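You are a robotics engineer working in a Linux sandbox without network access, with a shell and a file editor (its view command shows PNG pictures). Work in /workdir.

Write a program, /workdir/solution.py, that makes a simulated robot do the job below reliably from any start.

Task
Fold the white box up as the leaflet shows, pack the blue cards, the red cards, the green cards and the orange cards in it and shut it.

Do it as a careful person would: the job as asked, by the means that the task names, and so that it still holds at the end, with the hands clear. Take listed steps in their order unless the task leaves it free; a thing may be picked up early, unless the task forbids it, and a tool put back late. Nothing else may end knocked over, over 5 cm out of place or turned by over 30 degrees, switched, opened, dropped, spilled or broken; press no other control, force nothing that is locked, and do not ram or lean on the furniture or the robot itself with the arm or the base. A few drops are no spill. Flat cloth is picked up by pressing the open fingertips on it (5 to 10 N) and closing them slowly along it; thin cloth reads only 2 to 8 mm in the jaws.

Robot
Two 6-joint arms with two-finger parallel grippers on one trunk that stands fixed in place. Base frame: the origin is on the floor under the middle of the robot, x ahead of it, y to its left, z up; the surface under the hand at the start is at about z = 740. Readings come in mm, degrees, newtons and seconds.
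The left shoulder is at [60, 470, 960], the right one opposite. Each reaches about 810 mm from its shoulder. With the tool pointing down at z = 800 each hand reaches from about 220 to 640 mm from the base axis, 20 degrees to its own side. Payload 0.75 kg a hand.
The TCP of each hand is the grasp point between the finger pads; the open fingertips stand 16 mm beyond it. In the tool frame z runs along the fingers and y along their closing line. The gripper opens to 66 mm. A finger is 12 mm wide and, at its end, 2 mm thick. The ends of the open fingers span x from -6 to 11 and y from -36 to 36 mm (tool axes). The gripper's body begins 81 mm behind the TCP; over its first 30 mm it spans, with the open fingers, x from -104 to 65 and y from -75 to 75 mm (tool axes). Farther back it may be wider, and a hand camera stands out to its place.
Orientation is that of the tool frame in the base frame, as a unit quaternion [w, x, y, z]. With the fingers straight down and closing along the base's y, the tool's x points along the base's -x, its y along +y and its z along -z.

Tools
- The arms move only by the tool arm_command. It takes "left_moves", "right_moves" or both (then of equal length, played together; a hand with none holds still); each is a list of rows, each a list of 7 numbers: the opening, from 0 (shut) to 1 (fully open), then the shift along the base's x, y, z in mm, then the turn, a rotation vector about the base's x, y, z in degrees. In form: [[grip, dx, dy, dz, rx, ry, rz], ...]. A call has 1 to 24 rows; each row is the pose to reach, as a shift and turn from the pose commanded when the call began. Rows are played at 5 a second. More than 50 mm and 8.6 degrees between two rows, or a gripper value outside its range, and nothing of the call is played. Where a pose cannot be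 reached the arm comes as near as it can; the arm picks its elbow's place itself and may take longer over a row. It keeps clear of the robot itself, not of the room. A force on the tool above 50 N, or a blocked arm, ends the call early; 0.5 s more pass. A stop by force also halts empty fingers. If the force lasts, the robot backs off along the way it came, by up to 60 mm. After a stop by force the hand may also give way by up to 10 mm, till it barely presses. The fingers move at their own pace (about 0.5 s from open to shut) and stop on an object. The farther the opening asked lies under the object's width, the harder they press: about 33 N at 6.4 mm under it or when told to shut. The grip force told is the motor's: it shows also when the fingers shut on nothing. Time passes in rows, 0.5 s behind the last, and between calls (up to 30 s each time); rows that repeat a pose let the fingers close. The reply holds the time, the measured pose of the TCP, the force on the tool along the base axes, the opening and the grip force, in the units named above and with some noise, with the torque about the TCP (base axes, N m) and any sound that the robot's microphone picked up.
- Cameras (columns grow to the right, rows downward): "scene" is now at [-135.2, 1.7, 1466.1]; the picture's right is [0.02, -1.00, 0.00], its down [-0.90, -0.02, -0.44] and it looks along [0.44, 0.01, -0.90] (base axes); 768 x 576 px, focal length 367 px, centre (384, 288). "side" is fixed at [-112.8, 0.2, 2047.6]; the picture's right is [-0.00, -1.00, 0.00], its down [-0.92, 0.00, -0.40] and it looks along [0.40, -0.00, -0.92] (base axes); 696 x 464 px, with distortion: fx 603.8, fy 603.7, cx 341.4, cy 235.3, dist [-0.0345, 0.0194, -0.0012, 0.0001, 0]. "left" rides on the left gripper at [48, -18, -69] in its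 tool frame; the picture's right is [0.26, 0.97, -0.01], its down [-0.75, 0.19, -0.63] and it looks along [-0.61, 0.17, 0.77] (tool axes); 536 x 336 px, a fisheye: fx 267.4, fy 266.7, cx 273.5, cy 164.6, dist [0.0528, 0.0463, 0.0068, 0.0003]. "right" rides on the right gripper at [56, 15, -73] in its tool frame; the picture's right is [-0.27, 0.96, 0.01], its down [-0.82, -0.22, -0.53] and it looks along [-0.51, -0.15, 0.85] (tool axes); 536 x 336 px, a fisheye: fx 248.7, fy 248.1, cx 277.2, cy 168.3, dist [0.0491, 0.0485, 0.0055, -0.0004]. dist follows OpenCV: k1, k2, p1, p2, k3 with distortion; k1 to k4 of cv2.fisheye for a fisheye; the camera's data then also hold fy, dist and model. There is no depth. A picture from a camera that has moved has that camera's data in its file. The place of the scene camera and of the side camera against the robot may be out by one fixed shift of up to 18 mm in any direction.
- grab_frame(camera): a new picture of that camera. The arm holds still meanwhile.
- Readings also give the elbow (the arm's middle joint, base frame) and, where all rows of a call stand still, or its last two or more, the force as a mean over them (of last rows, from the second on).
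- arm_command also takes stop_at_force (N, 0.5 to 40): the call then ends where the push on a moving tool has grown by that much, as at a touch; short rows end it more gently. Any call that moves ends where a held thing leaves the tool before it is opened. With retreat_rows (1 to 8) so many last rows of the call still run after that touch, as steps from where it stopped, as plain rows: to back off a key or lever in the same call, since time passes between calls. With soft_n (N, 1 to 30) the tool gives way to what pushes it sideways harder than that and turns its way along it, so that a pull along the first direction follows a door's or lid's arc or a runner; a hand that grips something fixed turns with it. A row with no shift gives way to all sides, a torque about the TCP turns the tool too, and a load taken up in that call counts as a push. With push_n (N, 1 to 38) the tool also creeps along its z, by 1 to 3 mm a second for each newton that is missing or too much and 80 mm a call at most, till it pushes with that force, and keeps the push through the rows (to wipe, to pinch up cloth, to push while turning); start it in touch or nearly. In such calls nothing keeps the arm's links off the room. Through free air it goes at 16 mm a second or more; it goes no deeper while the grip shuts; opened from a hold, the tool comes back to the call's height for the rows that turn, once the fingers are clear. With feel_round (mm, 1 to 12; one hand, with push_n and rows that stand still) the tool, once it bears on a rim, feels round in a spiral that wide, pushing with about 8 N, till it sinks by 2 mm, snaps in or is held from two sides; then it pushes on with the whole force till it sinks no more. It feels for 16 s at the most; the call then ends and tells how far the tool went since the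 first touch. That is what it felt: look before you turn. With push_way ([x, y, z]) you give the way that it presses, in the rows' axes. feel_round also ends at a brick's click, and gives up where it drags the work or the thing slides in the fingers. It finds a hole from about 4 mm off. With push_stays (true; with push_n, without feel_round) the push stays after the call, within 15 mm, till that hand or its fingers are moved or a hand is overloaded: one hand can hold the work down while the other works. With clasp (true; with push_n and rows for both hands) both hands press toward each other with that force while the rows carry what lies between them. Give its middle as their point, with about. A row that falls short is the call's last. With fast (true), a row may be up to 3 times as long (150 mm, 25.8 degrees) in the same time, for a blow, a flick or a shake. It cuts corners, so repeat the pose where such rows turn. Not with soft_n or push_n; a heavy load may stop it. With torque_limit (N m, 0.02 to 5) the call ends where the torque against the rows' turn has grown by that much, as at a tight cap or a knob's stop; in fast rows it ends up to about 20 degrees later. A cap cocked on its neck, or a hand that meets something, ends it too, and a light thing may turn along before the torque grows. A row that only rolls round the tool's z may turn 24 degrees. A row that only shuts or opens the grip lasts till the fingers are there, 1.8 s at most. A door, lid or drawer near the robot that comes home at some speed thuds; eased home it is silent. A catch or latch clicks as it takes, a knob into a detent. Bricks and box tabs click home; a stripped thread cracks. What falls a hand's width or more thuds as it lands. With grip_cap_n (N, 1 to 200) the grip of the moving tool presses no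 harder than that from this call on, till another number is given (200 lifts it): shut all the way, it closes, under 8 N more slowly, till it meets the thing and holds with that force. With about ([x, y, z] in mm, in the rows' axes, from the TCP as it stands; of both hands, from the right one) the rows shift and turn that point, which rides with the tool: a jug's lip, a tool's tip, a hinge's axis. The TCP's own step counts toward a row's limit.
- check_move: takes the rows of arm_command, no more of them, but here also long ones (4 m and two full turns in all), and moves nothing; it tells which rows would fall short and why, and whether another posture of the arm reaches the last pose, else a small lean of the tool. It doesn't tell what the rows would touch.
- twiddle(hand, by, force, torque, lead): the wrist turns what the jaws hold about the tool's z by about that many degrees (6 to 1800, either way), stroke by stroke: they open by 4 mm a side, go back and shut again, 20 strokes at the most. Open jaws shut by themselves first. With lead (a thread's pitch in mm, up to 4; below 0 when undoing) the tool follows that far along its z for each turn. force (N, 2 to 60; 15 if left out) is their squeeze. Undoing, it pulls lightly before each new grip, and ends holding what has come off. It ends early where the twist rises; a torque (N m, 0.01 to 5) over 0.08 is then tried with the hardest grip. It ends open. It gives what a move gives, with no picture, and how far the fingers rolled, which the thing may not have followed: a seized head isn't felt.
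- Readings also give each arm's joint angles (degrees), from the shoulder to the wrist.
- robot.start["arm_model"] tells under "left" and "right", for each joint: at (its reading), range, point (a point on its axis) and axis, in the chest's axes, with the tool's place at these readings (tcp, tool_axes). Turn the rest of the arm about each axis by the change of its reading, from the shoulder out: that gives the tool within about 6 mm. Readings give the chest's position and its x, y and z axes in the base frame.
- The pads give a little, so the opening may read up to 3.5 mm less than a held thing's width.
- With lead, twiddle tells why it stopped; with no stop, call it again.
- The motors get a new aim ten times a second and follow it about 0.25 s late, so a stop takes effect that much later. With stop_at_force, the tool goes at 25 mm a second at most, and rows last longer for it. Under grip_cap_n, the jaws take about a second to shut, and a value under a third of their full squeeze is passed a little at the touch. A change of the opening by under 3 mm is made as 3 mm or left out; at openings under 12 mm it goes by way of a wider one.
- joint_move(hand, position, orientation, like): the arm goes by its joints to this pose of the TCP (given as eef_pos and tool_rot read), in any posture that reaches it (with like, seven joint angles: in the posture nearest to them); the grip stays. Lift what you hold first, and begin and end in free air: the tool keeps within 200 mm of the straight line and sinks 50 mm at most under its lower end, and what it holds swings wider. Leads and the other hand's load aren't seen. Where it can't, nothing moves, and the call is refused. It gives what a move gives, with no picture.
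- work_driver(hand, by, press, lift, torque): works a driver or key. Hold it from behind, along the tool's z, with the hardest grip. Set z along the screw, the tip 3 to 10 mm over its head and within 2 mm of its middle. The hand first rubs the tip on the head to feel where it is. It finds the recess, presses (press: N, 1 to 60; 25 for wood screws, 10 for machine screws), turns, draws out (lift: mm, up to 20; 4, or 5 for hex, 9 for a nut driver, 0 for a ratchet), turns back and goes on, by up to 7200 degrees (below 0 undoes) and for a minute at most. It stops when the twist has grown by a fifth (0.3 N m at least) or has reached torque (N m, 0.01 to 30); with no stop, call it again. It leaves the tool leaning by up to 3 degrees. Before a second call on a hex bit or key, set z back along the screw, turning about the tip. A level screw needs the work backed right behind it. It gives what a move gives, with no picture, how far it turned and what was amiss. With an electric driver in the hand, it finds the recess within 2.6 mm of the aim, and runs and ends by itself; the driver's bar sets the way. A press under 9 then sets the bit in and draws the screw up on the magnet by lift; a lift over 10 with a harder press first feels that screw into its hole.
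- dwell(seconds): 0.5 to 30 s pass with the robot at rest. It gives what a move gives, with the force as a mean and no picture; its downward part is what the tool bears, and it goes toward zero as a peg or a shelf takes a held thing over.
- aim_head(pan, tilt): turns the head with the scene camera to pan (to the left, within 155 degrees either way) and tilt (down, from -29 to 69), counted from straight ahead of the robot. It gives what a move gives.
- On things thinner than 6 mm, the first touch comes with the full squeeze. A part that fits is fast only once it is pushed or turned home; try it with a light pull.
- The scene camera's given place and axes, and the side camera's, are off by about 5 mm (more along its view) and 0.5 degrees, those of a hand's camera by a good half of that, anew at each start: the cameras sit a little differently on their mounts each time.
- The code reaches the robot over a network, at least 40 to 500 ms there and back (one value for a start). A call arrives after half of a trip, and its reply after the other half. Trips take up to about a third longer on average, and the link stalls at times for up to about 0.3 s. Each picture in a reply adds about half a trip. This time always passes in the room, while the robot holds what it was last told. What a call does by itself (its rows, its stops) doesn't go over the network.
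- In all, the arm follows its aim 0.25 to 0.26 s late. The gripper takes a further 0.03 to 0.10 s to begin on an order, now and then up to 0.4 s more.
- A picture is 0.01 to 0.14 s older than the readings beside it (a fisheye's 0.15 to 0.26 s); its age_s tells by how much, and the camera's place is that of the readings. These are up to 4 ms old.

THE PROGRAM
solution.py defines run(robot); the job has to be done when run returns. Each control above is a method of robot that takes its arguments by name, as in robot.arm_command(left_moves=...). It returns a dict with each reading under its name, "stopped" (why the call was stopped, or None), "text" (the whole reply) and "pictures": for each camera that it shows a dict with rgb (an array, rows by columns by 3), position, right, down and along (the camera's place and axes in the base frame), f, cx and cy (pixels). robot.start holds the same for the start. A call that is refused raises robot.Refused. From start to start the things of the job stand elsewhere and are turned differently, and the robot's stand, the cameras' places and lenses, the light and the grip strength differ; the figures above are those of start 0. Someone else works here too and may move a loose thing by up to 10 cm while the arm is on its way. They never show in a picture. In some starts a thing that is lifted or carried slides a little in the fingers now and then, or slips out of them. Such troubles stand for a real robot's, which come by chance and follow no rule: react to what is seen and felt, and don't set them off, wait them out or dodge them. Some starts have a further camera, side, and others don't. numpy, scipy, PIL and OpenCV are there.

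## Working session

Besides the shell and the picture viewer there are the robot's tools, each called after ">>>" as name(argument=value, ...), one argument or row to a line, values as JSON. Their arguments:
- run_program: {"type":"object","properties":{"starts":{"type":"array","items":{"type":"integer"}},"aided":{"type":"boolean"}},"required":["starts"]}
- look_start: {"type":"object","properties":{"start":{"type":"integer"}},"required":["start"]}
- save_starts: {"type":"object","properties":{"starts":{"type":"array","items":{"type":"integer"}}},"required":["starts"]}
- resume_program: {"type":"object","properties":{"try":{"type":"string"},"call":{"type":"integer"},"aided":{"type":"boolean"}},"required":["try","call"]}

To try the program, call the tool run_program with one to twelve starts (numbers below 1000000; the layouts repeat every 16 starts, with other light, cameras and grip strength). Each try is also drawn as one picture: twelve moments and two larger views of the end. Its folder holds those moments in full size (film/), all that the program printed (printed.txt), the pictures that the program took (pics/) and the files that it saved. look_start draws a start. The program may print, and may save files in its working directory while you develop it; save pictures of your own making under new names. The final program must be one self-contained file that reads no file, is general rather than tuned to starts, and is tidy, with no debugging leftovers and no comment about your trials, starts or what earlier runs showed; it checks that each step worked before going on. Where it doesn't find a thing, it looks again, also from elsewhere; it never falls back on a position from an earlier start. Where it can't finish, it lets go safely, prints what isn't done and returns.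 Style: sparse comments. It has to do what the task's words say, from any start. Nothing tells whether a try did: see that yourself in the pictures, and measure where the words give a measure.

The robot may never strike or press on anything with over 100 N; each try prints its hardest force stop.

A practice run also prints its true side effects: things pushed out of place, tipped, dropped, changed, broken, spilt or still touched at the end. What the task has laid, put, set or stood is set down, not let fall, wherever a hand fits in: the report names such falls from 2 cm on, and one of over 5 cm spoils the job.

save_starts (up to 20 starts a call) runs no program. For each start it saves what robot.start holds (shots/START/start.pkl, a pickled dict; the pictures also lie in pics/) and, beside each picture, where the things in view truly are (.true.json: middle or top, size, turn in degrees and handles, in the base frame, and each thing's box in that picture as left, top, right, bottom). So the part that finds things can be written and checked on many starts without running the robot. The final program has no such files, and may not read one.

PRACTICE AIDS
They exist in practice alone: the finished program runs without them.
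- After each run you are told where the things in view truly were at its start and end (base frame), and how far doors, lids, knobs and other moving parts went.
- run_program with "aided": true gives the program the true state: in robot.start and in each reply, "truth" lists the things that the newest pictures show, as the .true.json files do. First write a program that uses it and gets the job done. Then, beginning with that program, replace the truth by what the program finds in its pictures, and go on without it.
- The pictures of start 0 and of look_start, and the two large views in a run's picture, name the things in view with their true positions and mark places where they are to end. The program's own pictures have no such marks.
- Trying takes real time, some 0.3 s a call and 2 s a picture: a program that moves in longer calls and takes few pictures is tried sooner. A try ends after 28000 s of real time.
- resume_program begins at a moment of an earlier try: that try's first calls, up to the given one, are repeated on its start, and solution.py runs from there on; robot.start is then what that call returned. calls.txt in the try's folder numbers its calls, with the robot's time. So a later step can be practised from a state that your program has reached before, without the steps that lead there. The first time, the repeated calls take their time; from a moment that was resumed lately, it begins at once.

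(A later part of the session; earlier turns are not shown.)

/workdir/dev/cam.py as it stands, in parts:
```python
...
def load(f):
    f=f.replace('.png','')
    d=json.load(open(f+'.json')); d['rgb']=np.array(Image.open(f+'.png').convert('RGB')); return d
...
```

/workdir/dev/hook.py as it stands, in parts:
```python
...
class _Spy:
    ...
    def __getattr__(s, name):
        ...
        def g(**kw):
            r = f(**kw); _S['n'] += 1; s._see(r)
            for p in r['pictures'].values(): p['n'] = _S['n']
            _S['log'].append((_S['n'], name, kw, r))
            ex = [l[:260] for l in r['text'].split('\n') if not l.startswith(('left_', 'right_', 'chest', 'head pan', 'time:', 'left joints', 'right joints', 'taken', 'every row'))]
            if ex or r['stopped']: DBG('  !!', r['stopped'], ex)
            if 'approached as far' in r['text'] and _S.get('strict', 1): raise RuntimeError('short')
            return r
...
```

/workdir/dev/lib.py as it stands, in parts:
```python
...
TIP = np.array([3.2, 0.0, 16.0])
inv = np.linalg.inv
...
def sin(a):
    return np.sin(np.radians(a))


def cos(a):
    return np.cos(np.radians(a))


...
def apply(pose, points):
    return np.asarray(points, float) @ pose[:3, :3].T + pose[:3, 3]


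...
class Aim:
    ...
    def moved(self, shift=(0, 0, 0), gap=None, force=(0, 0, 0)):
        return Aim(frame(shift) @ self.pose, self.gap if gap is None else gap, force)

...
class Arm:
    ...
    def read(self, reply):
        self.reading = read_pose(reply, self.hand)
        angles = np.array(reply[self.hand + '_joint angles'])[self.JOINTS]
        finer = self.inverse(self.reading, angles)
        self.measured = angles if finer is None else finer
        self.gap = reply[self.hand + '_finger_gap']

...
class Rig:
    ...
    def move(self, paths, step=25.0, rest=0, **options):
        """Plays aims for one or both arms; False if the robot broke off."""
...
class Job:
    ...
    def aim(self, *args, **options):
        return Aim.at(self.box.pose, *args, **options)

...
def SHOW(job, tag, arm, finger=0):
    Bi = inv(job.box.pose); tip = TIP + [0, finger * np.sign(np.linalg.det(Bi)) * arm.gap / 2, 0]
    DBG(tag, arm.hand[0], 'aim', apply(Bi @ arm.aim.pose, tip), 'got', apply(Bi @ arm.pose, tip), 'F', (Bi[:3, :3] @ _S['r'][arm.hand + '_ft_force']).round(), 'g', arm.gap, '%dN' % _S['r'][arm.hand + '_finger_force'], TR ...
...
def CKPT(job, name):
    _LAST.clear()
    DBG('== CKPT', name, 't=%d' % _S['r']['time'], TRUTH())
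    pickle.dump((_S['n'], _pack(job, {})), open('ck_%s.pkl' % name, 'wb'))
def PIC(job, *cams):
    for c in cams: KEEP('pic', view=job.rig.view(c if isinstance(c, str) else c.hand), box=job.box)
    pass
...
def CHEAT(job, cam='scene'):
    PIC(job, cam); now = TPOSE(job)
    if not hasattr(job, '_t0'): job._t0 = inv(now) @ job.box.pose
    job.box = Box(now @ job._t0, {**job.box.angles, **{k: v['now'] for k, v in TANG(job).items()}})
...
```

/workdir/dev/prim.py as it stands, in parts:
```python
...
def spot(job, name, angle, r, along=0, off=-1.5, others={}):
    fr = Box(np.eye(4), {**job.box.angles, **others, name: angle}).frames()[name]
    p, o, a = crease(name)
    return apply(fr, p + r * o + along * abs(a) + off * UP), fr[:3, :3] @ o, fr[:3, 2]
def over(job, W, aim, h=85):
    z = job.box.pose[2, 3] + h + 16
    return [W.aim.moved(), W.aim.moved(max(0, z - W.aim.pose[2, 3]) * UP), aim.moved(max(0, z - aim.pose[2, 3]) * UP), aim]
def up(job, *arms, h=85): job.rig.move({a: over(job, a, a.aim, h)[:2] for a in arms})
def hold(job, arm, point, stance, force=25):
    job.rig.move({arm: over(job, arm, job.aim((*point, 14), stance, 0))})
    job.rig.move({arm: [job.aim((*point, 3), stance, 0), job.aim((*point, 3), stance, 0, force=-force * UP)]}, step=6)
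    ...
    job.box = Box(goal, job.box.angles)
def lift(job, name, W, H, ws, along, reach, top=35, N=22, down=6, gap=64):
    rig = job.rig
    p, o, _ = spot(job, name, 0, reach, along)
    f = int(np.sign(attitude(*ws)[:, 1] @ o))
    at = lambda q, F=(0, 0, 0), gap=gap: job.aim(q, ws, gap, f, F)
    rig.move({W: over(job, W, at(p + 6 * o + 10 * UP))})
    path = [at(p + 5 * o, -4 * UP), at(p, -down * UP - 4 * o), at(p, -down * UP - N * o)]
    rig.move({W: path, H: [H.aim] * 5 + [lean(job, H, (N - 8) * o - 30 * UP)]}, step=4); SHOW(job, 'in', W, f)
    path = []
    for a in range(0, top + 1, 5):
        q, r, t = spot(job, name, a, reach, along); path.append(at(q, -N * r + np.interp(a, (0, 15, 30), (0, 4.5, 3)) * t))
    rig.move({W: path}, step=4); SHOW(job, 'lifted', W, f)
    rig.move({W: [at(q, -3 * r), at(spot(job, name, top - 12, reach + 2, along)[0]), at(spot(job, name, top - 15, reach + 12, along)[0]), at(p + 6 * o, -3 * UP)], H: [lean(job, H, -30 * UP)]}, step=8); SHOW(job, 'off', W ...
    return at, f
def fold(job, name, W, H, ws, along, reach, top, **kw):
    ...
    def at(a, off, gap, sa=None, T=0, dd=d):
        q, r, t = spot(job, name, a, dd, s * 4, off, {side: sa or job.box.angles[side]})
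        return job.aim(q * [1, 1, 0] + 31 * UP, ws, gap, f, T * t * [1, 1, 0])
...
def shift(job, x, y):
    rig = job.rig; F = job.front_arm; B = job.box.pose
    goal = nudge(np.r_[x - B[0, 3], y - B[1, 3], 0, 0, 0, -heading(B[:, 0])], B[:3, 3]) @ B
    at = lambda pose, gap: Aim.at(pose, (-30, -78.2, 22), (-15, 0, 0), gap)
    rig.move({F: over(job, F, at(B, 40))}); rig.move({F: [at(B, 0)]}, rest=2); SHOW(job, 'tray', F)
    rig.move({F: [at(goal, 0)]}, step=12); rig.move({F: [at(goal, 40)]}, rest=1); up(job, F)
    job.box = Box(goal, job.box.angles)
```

>>> resume_program(
  try="029_start0",
  call=246,
  aided=true,
)

```text
start 0: the program ran to its end; ended at 444 s after 32 calls; force stops 0; side effects: none; picture: runs/030_start0/film.png
truly, at the start (base frame, mm): white box middle [396.0, -119.0, 742.0], turned -13.0 degrees; blue cards middle [296.0, -354.0, 750.0], turned 15.0 degrees; white box inside top [396.0, -117.0, 743.0], turned -13.0 degrees; red cards middle [373.0, 264.0, 750.0], turned -36.0 degrees; green cards middle [515.0, -391.0, 750.0], turned -160.0 degrees; orange cards middle [445.0, 348.0, 750.0], turned 169.0 degrees; white box right front ear middle [498.0, -254.0, 742.0], turned to -0.0 degrees (shut 90.0, open 0.0); white box wall top middle [365.0, -250.0, 742.0], turned to -0.0 degrees (shut 90.0, open 0.0); white box inner wall middle [358.0, -276.0, 742.0], turned to -0.0 degrees (shut 90.0, open 0.0); white box front wall middle [371.0, -222.0, 742.0], turned to -0.0 degrees (shut 90.0, open 0.0); white box left lid wing middle [327.0, 114.0, 742.0], turned to 0.0 degrees (shut 90.0, open 0.0); white box left back ear middle [293.0, 14.0, 742.0], turned to 0.0 degrees (shut 90.0, open 0.0); white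 box right side middle [523.0, -149.0, 742.0], turned to 0.0 degrees (shut 90.0, open 0.0); white box lid middle [444.0, 83.0, 742.0], turned to 0.0 degrees (shut 90.0, open 0.0); white box back wall middle [420.0, -16.0, 742.0], turned to -0.0 degrees (shut 90.0, open 0.0); white box lid flap middle [466.0, 177.0, 742.0], turned to 0.0 degrees (shut 90.0, open 0.0)
truly, at the end (base frame, mm): white box middle [401.0, -174.0, 742.0], turned -1.0 degrees; blue cards middle [296.0, -354.0, 750.0], turned 15.0 degrees; white box inside top [401.0, -172.0, 743.0], turned -1.0 degrees; red cards middle [374.0, 286.0, 750.0], turned -19.0 degrees; green cards middle [515.0, -391.0, 750.0], turned -160.0 degrees; orange cards middle [445.0, 348.0, 750.0], turned 169.0 degrees; white box lid flap middle [404.0, 130.0, 743.0], turned to 4.1 degrees (shut 90.0, open 0.0); white box back wall middle [402.0, -68.0, 742.0], turned to -0.0 degrees (shut 90.0, open 0.0); white box lid middle [403.0, 33.0, 742.0], turned to 0.0 degrees (shut 90.0, open 0.0); white box left back ear middle [322.0, -92.0, 767.0], turned to 83.7 degrees (shut 90.0, open 0.0); white box right back ear middle [481.0, -98.0, 767.0], turned to 92.1 degrees (shut 90.0, open 0.0); white box right lid wing middle [506.0, 35.0, 761.0], turned to 89.1 degrees (shut 90.0, open 0.0); white box left lid wing middle [301.0, 38.0, 761.0], turned to 88.8 degrees (shut 90.0, open 0.0); white box left side middle [294.0, -173.0, 767.0], turned to 89.4 degrees (shut 90.0, open 0.0); white box right side middle [508.0, -175.0, 767.0], turned to 88.7 degrees (shut 90.0, open 0.0); white box wall top middle [400.0, -253.0, 792.0], turned to 78.9 degrees (shut 90.0, open 0.0)
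truly, parts that move: white box right front ear turns from 90 (shut) to 0 (open) degrees: -0 at the start, -0 to -0 on the way, -0 at the end; white box wall top turns from 90 (shut) to 0 (open) degrees: -0 at the start, -0 to 79.3 on the way, 78.9 at the end; white box inner wall turns from 90 (shut) to 0 (open) degrees: -0 at the start, -0 to 101.1 on the way, 100.1 at the end; white box front wall turns from 90 (shut) to 0 (open) degrees: -0 at the start, -0 to 89.7 on the way, 89.5 at the end; white box left lid wing turns from 90 (shut) to 0 (open) degrees: 0 at the start, 0 to 172 on the way, 88.8 at the end; white box left back ear turns from 90 (shut) to 0 (open) degrees: 0 at the start, 0 to 83.7 on the way, 83.7 at the end; white box right side turns from 90 (shut) to 0 (open) degrees: 0 at the start, 0 to 88.8 on the way, 88.7 at the end; white box lid turns from 90 (shut) to 0 (open) degrees: 0 at the start, 0 to 0.2 on the way, 0 at the end
```

```bash
cd /workdir && ./lg && ./m . 4 380 150-350
```

```text
runs/030_start0 23:25
248 tray r aim [-30.  -78.2  23.3] got [-29.  -78.3  21.6] F [0. 0. 4.] g 8.4 32N | T [425, -100, 742] y-3 t0 front=90 inner=101 Lbe=84 Lfe=90 Lside=89 Rwing=89 Rside=89 top=79
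257 in l aim [-144.9  215.     1.7] got [-142.6  217.2    3.7] F [-23.  13.  14.] g 66.0 6N | T [400, -173, 742] y0 t0 Rbe=92
258 lifted l aim [-138.2  215.    26. ] got [-140.8  217.2   17. ] F [-16.  -2.  -7.] g 66.0 6N | T [400, -173, 742] y0 t0 Lwing=19
259 off l aim [-150.1  215.     1.8] got [-151.9  214.2    3.6] F [-6.  6. 10.] g 64.5 1N | T [400, -173, 742] y0 t0 Lwing=4
260 folded l aim [-74.2 215.    8.8] got [-73.1 212.   10.3] F [-4.  2.  7.] g 25.2 0N | T [401, -174, 742] y0 t0 Lwing=172
261 back l aim [-114.9  214.9   33.2] got [-114.   213.6   35.7] F [ 3. -7. -4.] g 52.5 0N | T [401, -174, 742] y0 t0 Lwing=89
265 == CKPT nearwing t=416 | T [401, -174, 742] y0 t0 Lbe=84 Lwing=89 Lside=89 Rbe=92 Rwing=89 Rside=89 top=79
270 in l aim [  0.  324.7  -0. ] got [ -0.3 323.4   2.2] F [-8. 27. 12.] g 64.5 9N | T [401, -174, 742] y0 t0 inner=100
271 lifted l aim [  0.  318.9  23.6] got [ -0.2 322.4  12.4] F [ 0. 18. -6.] g 66.0 7N | T [401, -174, 742] y0 t0 flap=14
272 off l aim [  0.  330.5   0. ] got [ -0.3 332.    2.1] F [-6.  8. 13.] g 63.9 1N | T [401, -174, 742] y0 t0 flap=-0
273 folded l aim [  0.  255.7   6.9] got [ -2.7 257.6   4.5] F [-8. 10.  8.] g 23.4 1N | T [400, -175, 742] y-1 t0 flap=4
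274 back l aim [  0.  296.   30.5] got [  0.3 294.7  32. ] F [ 6. -6. -3.] g 52.2 0N | T [400, -175, 742] y-1 t0 
278 == CKPT flap t=443 | T [401, -174, 742] y-1 t0 Lbe=84 Lwing=89 Lside=89 flap=4 Rbe=92 Rwing=89 Rside=89 top=79
```

View /workdir/pics/a.png

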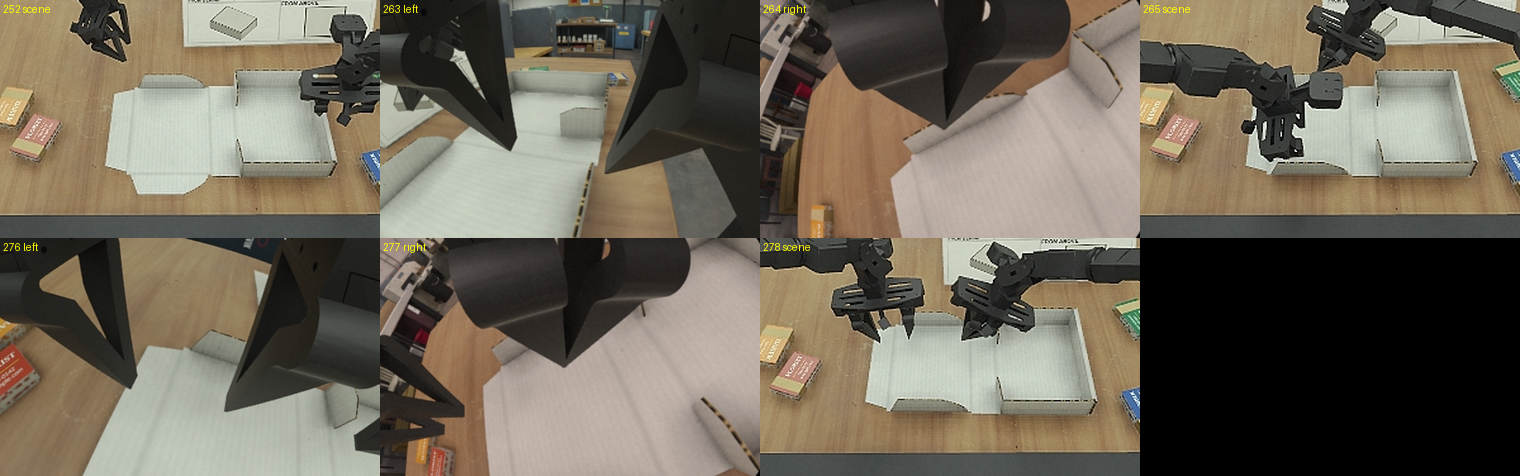

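```bash
cd /workdir
python3 - <<'E'
s=open('dev/prim.py').read()
a=s.index("    path = []\n    for a in range(0, top + 1, 5):"); b=s.index("    rig.move({W: [at(q, -3 * r)")
s=s[:a]+"""    tip = lambda: apply(inv(job.box.pose) @ W.pose, TIP + [0, f * W.gap / 2 * np.sign(np.linalg.det(job.box.pose)), 0])
    z0, a = tip()[2], 0
    for k in range(9):
        q, r, t = spot(job, name, a + 8, reach, along)
        rig.move({W: [at(q, -N * r + (T if k else 2) * t)]}, step=3); SHOW(job, 'lifted', W, f)
        last, a = a, np.degrees(np.arcsin(np.clip((tip()[2] - z0) / reach, 0, 1)))
        if a > 27: break
        if k and a < last + 4: T += 1.5
    top = a; q, r, t = spot(job, name, a, reach, along)
"""+s[b:]
s=s.replace("top=35, N=22, down=6","T=4, N=22, down=6")
open('dev/prim.py','w').write(s)
E
cat > dev/e17.py <<'E'
def main(job, resumed):
    rig = job.rig; L, F = job.lid_arm, job.front_arm
    hold(job, F, (0, 150), (-5, -30, 0))
    fold(job, 'flap', L, F, (0, 10, 0), 0, 41, 172, N=26, T=5.5)
    up(job, F, L); PIC(job, L, F); CHEAT(job); CKPT(job, 'flap')
    hold(job, F, (0, -50), (0, -30, 0))
    def g(a, l, T, gap=0):
        q, r, t = spot(job, 'back', a, 202, off=0)
        return job.aim(q + 20 * np.array([0, sin(l), cos(l)]), (0, l, 0), gap, 0, T * t)
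    rig.move({L: over(job, L, g(0, 0, 0, 40))}); rig.move({L: [g(0, 0, 0)]}, rest=2)
    for a in (10, 20, 30, 40, 50):
        rig.move({L: [g(a, -a * .3, 1)]}, step=10); PIC(job, L); SHOW(job, a, L)
    CKPT(job, 'lidup')
    rig.move({L: [g(a, -a * .3, 0) for a in (40, 30, 22)]}, step=10); rig.move({L: [L.aim.moved(gap=60)]}, rest=2); up(job, L, h=160); CHEAT(job); CKPT(job, 'lidfree')
E
./build e17 030:flap && ./dry
```

```text
resume runs/030_start0 call 278
20 ['l'] main:11 {'reach': 585}Traceback (most recent call last):
  File "/workdir/./dry", line 49, in <module>
    main(job,RESUME[0]); print('dry ok: %d moves, %d s'%(rig.robot.n,rig.robot.t))
    ~~~~^^^^^^^^^^^^^^^
  File "solution.py", line 874, in main
    rig.move({L: [g(a, -a * .3, 1)]}, step=10); PIC(job, L); SHOW(job, a, L)
    ~~~~~~~~^^^^^^^^^^^^^^^^^^^^^^^^^^^^^^^^^^
  File "solution.py", line 563, in move
    poses = [arm.order(aim) for aim in part]
             ~~~~~~~~~^^^^^
  File "/workdir/./dry", line 18, in o2
    p=order(s,aim); rec[s.hand].append((aim,p,s.q)); return p
  File "solution.py", line 194, in order
    raise Trouble(f'a place is out of the {self.hand} arm\'s reach')
sol.Trouble: a place is out of the left arm's reach
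```

>>> resume_program(
  try="030_start0",
  call=278,
  aided=true,
)

```text
start 0: the program ran to its end; ended at 485 s after 29 calls; force stops 1, the hardest at 54 N; side effects: cardbox is still touched; cardbox flap is still touched; picture: runs/031_start0/film.png
truly, at the start (base frame, mm): white box middle [396.0, -119.0, 742.0], turned -13.0 degrees; blue cards middle [296.0, -354.0, 750.0], turned 15.0 degrees; white box inside top [396.0, -117.0, 743.0], turned -13.0 degrees; red cards middle [373.0, 264.0, 750.0], turned -36.0 degrees; green cards middle [515.0, -391.0, 750.0], turned -160.0 degrees; orange cards middle [445.0, 348.0, 750.0], turned 169.0 degrees; white box right front ear middle [498.0, -254.0, 742.0], turned to -0.0 degrees (shut 90.0, open 0.0); white box wall top middle [365.0, -250.0, 742.0], turned to -0.0 degrees (shut 90.0, open 0.0); white box inner wall middle [358.0, -276.0, 742.0], turned to -0.0 degrees (shut 90.0, open 0.0); white box front wall middle [371.0, -222.0, 742.0], turned to -0.0 degrees (shut 90.0, open 0.0); white box left lid wing middle [327.0, 114.0, 742.0], turned to 0.0 degrees (shut 90.0, open 0.0); white box left back ear middle [293.0, 14.0, 742.0], turned to 0.0 degrees (shut 90.0, open 0.0); white box right side middle [523.0, -149.0, 742.0], turned to 0.0 degrees (shut 90.0, open 0.0); white box lid middle [444.0, 83.0, 742.0], turned to 0.0 degrees (shut 90.0, open 0.0); white box back wall middle [420.0, -16.0, 742.0], turned to -0.0 degrees (shut 90.0, open 0.0); white box lid flap middle [466.0, 177.0, 742.0], turned to 0.0 degrees (shut 90.0, open 0.0)
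truly, at the end (base frame, mm): white box middle [400.0, -198.0, 768.0], turned -1.0 degrees; blue cards middle [296.0, -354.0, 750.0], turned 15.0 degrees; white box inside top [400.0, -197.0, 770.0], turned -1.0 degrees; red cards middle [374.0, 286.0, 750.0], turned -19.0 degrees; green cards middle [515.0, -391.0, 750.0], turned -160.0 degrees; orange cards middle [445.0, 348.0, 750.0], turned 169.0 degrees; white box lid flap middle [403.0, 61.0, 893.0], turned to 79.6 degrees (shut 90.0, open 0.0); white box inner wall middle [399.0, -277.0, 767.0], turned to 84.3 degrees (shut 90.0, open 0.0); white box front wall middle [398.0, -284.0, 765.0], turned to 89.4 degrees (shut 90.0, open 0.0); white box wall top middle [398.0, -288.0, 789.0], turned to 94.9 degrees (shut 90.0, open 0.0); white box lid middle [402.0, -5.0, 843.0], turned to 1.9 degrees (shut 90.0, open 0.0); white box right side middle [506.0, -208.0, 792.0], turned to 89.8 degrees (shut 90.0, open 0.0); white box right back ear middle [480.0, -134.0, 816.0], turned to 91.9 degrees (shut 90.0, open 0.0); white box left side middle [293.0, -205.0, 792.0], turned to 89.8 degrees (shut 90.0, open 0.0); white box back wall middle [401.0, -98.0, 804.0], turned to 2.5 degrees (shut 90.0, open 0.0); white box left lid wing middle [300.0, -8.0, 861.0], turned to 88.8 degrees (shut 90.0, open 0.0)
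truly, parts that move: white box right front ear turns from 90 (shut) to 0 (open) degrees: -0 at the start, -0 to 89.6 on the way, 89.6 at the end; white box wall top turns from 90 (shut) to 0 (open) degrees: -0 at the start, -0 to 95 on the way, 94.9 at the end; white box inner wall turns from 90 (shut) to 0 (open) degrees: -0 at the start, -0 to 101.1 on the way, 84.3 at the end; white box front wall turns from 90 (shut) to 0 (open) degrees: -0 at the start, -0 to 89.7 on the way, 89.4 at the end; white box left lid wing turns from 90 (shut) to 0 (open) degrees: 0 at the start, 0 to 172 on the way, 88.8 at the end; white box left back ear turns from 90 (shut) to 0 (open) degrees: 0 at the start, 0 to 83.7 on the way, 83.7 at the end; white box right side turns from 90 (shut) to 0 (open) degrees: 0 at the start, 0 to 89.8 on the way, 89.8 at the end; white box lid turns from 90 (shut) to 0 (open) degrees: 0 at the start, 0 to 1.9 on the way, 1.9 at the end
EXC
```

```bash
cd /workdir && ./lg
```

```text
runs/031_start0 23:28
282 in l aim [ -0.  325.5  -0.2] got [  1.3 322.1   2.4] F [-7. 25.  9.] g 66.0 7N | T [401, -174, 742] y-1 t0 inner=100 Lbe=84 Lwing=89 Lside=89 flap=4 Rbe=92 Rwing=89 Rside=89
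283 lifted l aim [ -0.  325.3   5.5] got [  1.1 321.9   4.1] F [ 1. 22. -4.] g 66.0 7N | T [401, -174, 742] y-1 t0 flap=6
284 lifted l aim [  0.  325.1   7.2] got [  1.2 321.6   6.2] F [-2. 23. -4.] g 66.0 7N | T [401, -174, 742] y-1 t0 flap=9
285 lifted l aim [  0.  324.7   9.3] got [  1.3 321.    8.8] F [-2. 23. -3.] g 66.0 8N | T [401, -174, 742] y-1 t0 flap=13
286 lifted l aim [ -0.  324.1  11.9] got [  1.2 319.9  12.6] F [-2. 24. -1.] g 66.0 8N | T [401, -174, 742] y-1 t0 flap=19
287 lifted l aim [ -0.  323.   15.5] got [  1.2 319.1  15.7] F [-3. 24. -0.] g 66.0 7N | T [401, -174, 742] y-1 t0 flap=23
288 lifted l aim [  0.  321.7  18.5] got [  1.4 316.2  21.5] F [-5. 24.  3.] g 66.0 7N | T [401, -174, 742] y-1 t0 flap=32
289 off l aim [  0.  330.6  -0. ] got [ -0.2 333.    2.2] F [-9.  9. 13.] g 64.2 1N | T [401, -174, 742] y-1 t0 flap=44
290 folded l aim [ -0.  256.6   6.8] got [ -0.3 252.6   8.7] F [-4.  5.  9.] g 25.2 0N | T [401, -174, 742] y-1 t0 flap=172
291 back l aim [  0.  296.4  30.5] got [  0.6 295.6  31.8] F [ 5. -6. -3.] g 53.1 0N | T [401, -174, 742] y-1 t0 flap=90
295 == CKPT flap t=468 | T [401, -173, 742] y-1 t0 Lbe=84 Lwing=89 Lside=89 flap=89 Rbe=92 Rwing=89 Rside=89 top=79
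297   !! stopped in row 6 (right hand): the force on the tool passed its limit at 54 N (the readings are from after the stop); the commanded pose is now the measured one ['stops so far: 1, the hardest at 54 N', 'stopped in row 6 (right hand): the force on the tool passed its limit at 54 N (the readings are from after the stop); the commanded pose is now the measured one']
298   !! None ['stops so far: 1, the hardest at 54 N']
299   !! None ['stops so far: 1, the hardest at 54 N']
300   !! None ['stops so far: 1, the hardest at 54 N']
301 10 l aim [ -0.  279.4  56.5] got [ -5.6 281.7  47.2] F [ 0.  2. -4.] g 1.8 32N | T [399, -172, 749] y-1 t5 front=89 inner=84 flap=87 Rfe=90 top=95
302   !! None ['stops so far: 1, the hardest at 54 N']
303 20 l aim [  0.  269.2  90.5] got [ -5.3 270.2  83.3] F [-4.  7. -1.] g 1.8 33N | T [399, -179, 757] y-1 t11 flap=84
304   !! None ['stops so far: 1, the hardest at 54 N']
305 30 l aim [  0.  253.3 122.3] got [ -6.1 255.3 113. ] F [-7.  9. -1.] g 1.8 33N | T [399, -187, 764] y-1 t16 flap=82
306   !! None ['stops so far: 1, the hardest at 54 N']
307 40 l aim [  0.  232.1 150.9] got [ -6.  235.3 140.8] F [-8. 11. -1.] g 1.8 32N | T [400, -198, 768] y-1 t19 back=2 lid=2 flap=80
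307 Traceback (most recent call last):  line 750, in run main(job, RESUME and RESUME[0])  line 874, in main rig.move({L: [g(a, -a * .3, 1)]}, step=10); PIC(job, L); SHOW(job, a, L)  line 563, in move poses = [arm.order(aim) for aim in part]  line 194, in order raise Trouble(f'a place is out of the {self.hand} arm\'s reach') <run_path>.Trouble: a place is out of the left arm's reach 
```

```bash
cd /workdir
sed -i "s/'taken', 'every row'/'taken', 'every row', 'stops so far', 'stopped in'/" dev/hook.py
cat > /tmp/t.py <<'E'
import json,glob,numpy as np
for s in range(16):
    T={}
    for f in glob.glob(f'shots/{s}/pics/*.true.json'):
        d=json.load(open(f)); d=d if isinstance(d,list) else d.get('things',d)
        for t in d: T[t['name']]=t
    b=T['white box']; o=f"{s} ({b['centre'][0]:.0f},{b['centre'][1]:.0f},{b['yaw']:.0f}) "
    for c in 'blue red green orange'.split():
        t=T.get(c+' cards')
        if not t: o+=' ?'; continue
        x,y,_=t['centre']; d=np.array([x-60,y-470*np.sign(y)]); a=(t['yaw']-np.degrees(np.arctan2(d[1],d[0]))+90)%180-90
        o+=f" {c[0]}({x:.0f},{y:.0f},{(t['yaw']+90)%180-90:.0f}|{np.hypot(*d):.0f})"
    print(o,[int(v) for v in t['size']],[k for k in T if 'box' not in k and 'cards' not in k])
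E
python3 /tmp/t.py
```

```text
0 (396,-119,-13)  b(296,-354,15|263) r(373,264,-36|375) g(515,-391,20|462) o(445,348,-11|404) [88, 57, 19] []
1 (463,-113,6)  b(418,276,-55|407) r(442,-388,84|391) g(610,339,13|565) o(533,-365,-89|485) [81, 53, 17] []
2 (397,-72,14)  b(385,-375,-54|339) r(650,-230,-62|637) g(271,359,-46|238) o(431,387,70|380) [83, 54, 18] []
3 (355,-21,6)  b(334,-354,-1|298) r(536,-380,-41|484) g(339,376,7|294) o(569,236,16|560) [89, 58, 19] []
4 (426,64,176)  b(304,-374,-19|262) r(570,404,72|514) g(307,354,71|273) o(437,-316,-20|407) [79, 51, 17] []
5 (432,-111,2)  b(328,316,-85|309) r(560,-346,-24|515) g(459,366,69|412) o(374,-366,-66|331) [85, 55, 17] []
6 (486,-121,8)  b(617,-347,-75|570) r(426,-471,65|366) g(419,417,-64|363) o(379,284,67|369) [85, 55, 19] []
7 (490,-18,-3)  b(533,363,51|485) r(523,-344,65|480) g(405,371,15|359) o(331,-349,-79|297) [92, 60, 18] []
8 (478,-23,19)  b(368,361,-49|327) r(499,390,26|446) g(380,-296,-21|364) o(551,-263,-70|533) [82, 53, 18] []
9 (420,-64,-14)  b(456,-349,13|414) r(527,320,89|490) g(413,316,51|385) o(293,-338,68|268) [86, 55, 17] []
10 (457,-26,-6)  b(320,466,-3|260) r(404,-343,-68|367) g(333,378,-19|288) o(633,-312,-35|594) [84, 54, 17] []
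11 (444,-25,-9)  b(711,284,-15|677) r(461,-294,85|438) g(335,339,61|305) o(622,-263,-9|599) [84, 54, 18] []
12 (401,-1,7)  b(533,395,81|479) r(432,-282,-55|417) g(311,410,53|258) o(641,-221,-64|632) [83, 54, 17] []
13 (459,-86,-2)  b(580,426,0|522) r(684,-368,-60|632) g(380,-359,38|339) o(468,308,-33|439) [83, 53, 18] []
14 (425,-101,-5)  b(399,328,85|368) r(622,289,39|590) g(274,-397,89|226) o(496,-389,33|443) [82, 53, 19] []
15 (443,-23,11)  b(389,352,-59|350) r(663,-284,-17|631) g(408,-383,-88|359) o(526,308,2|493) [83, 54, 18] []
```

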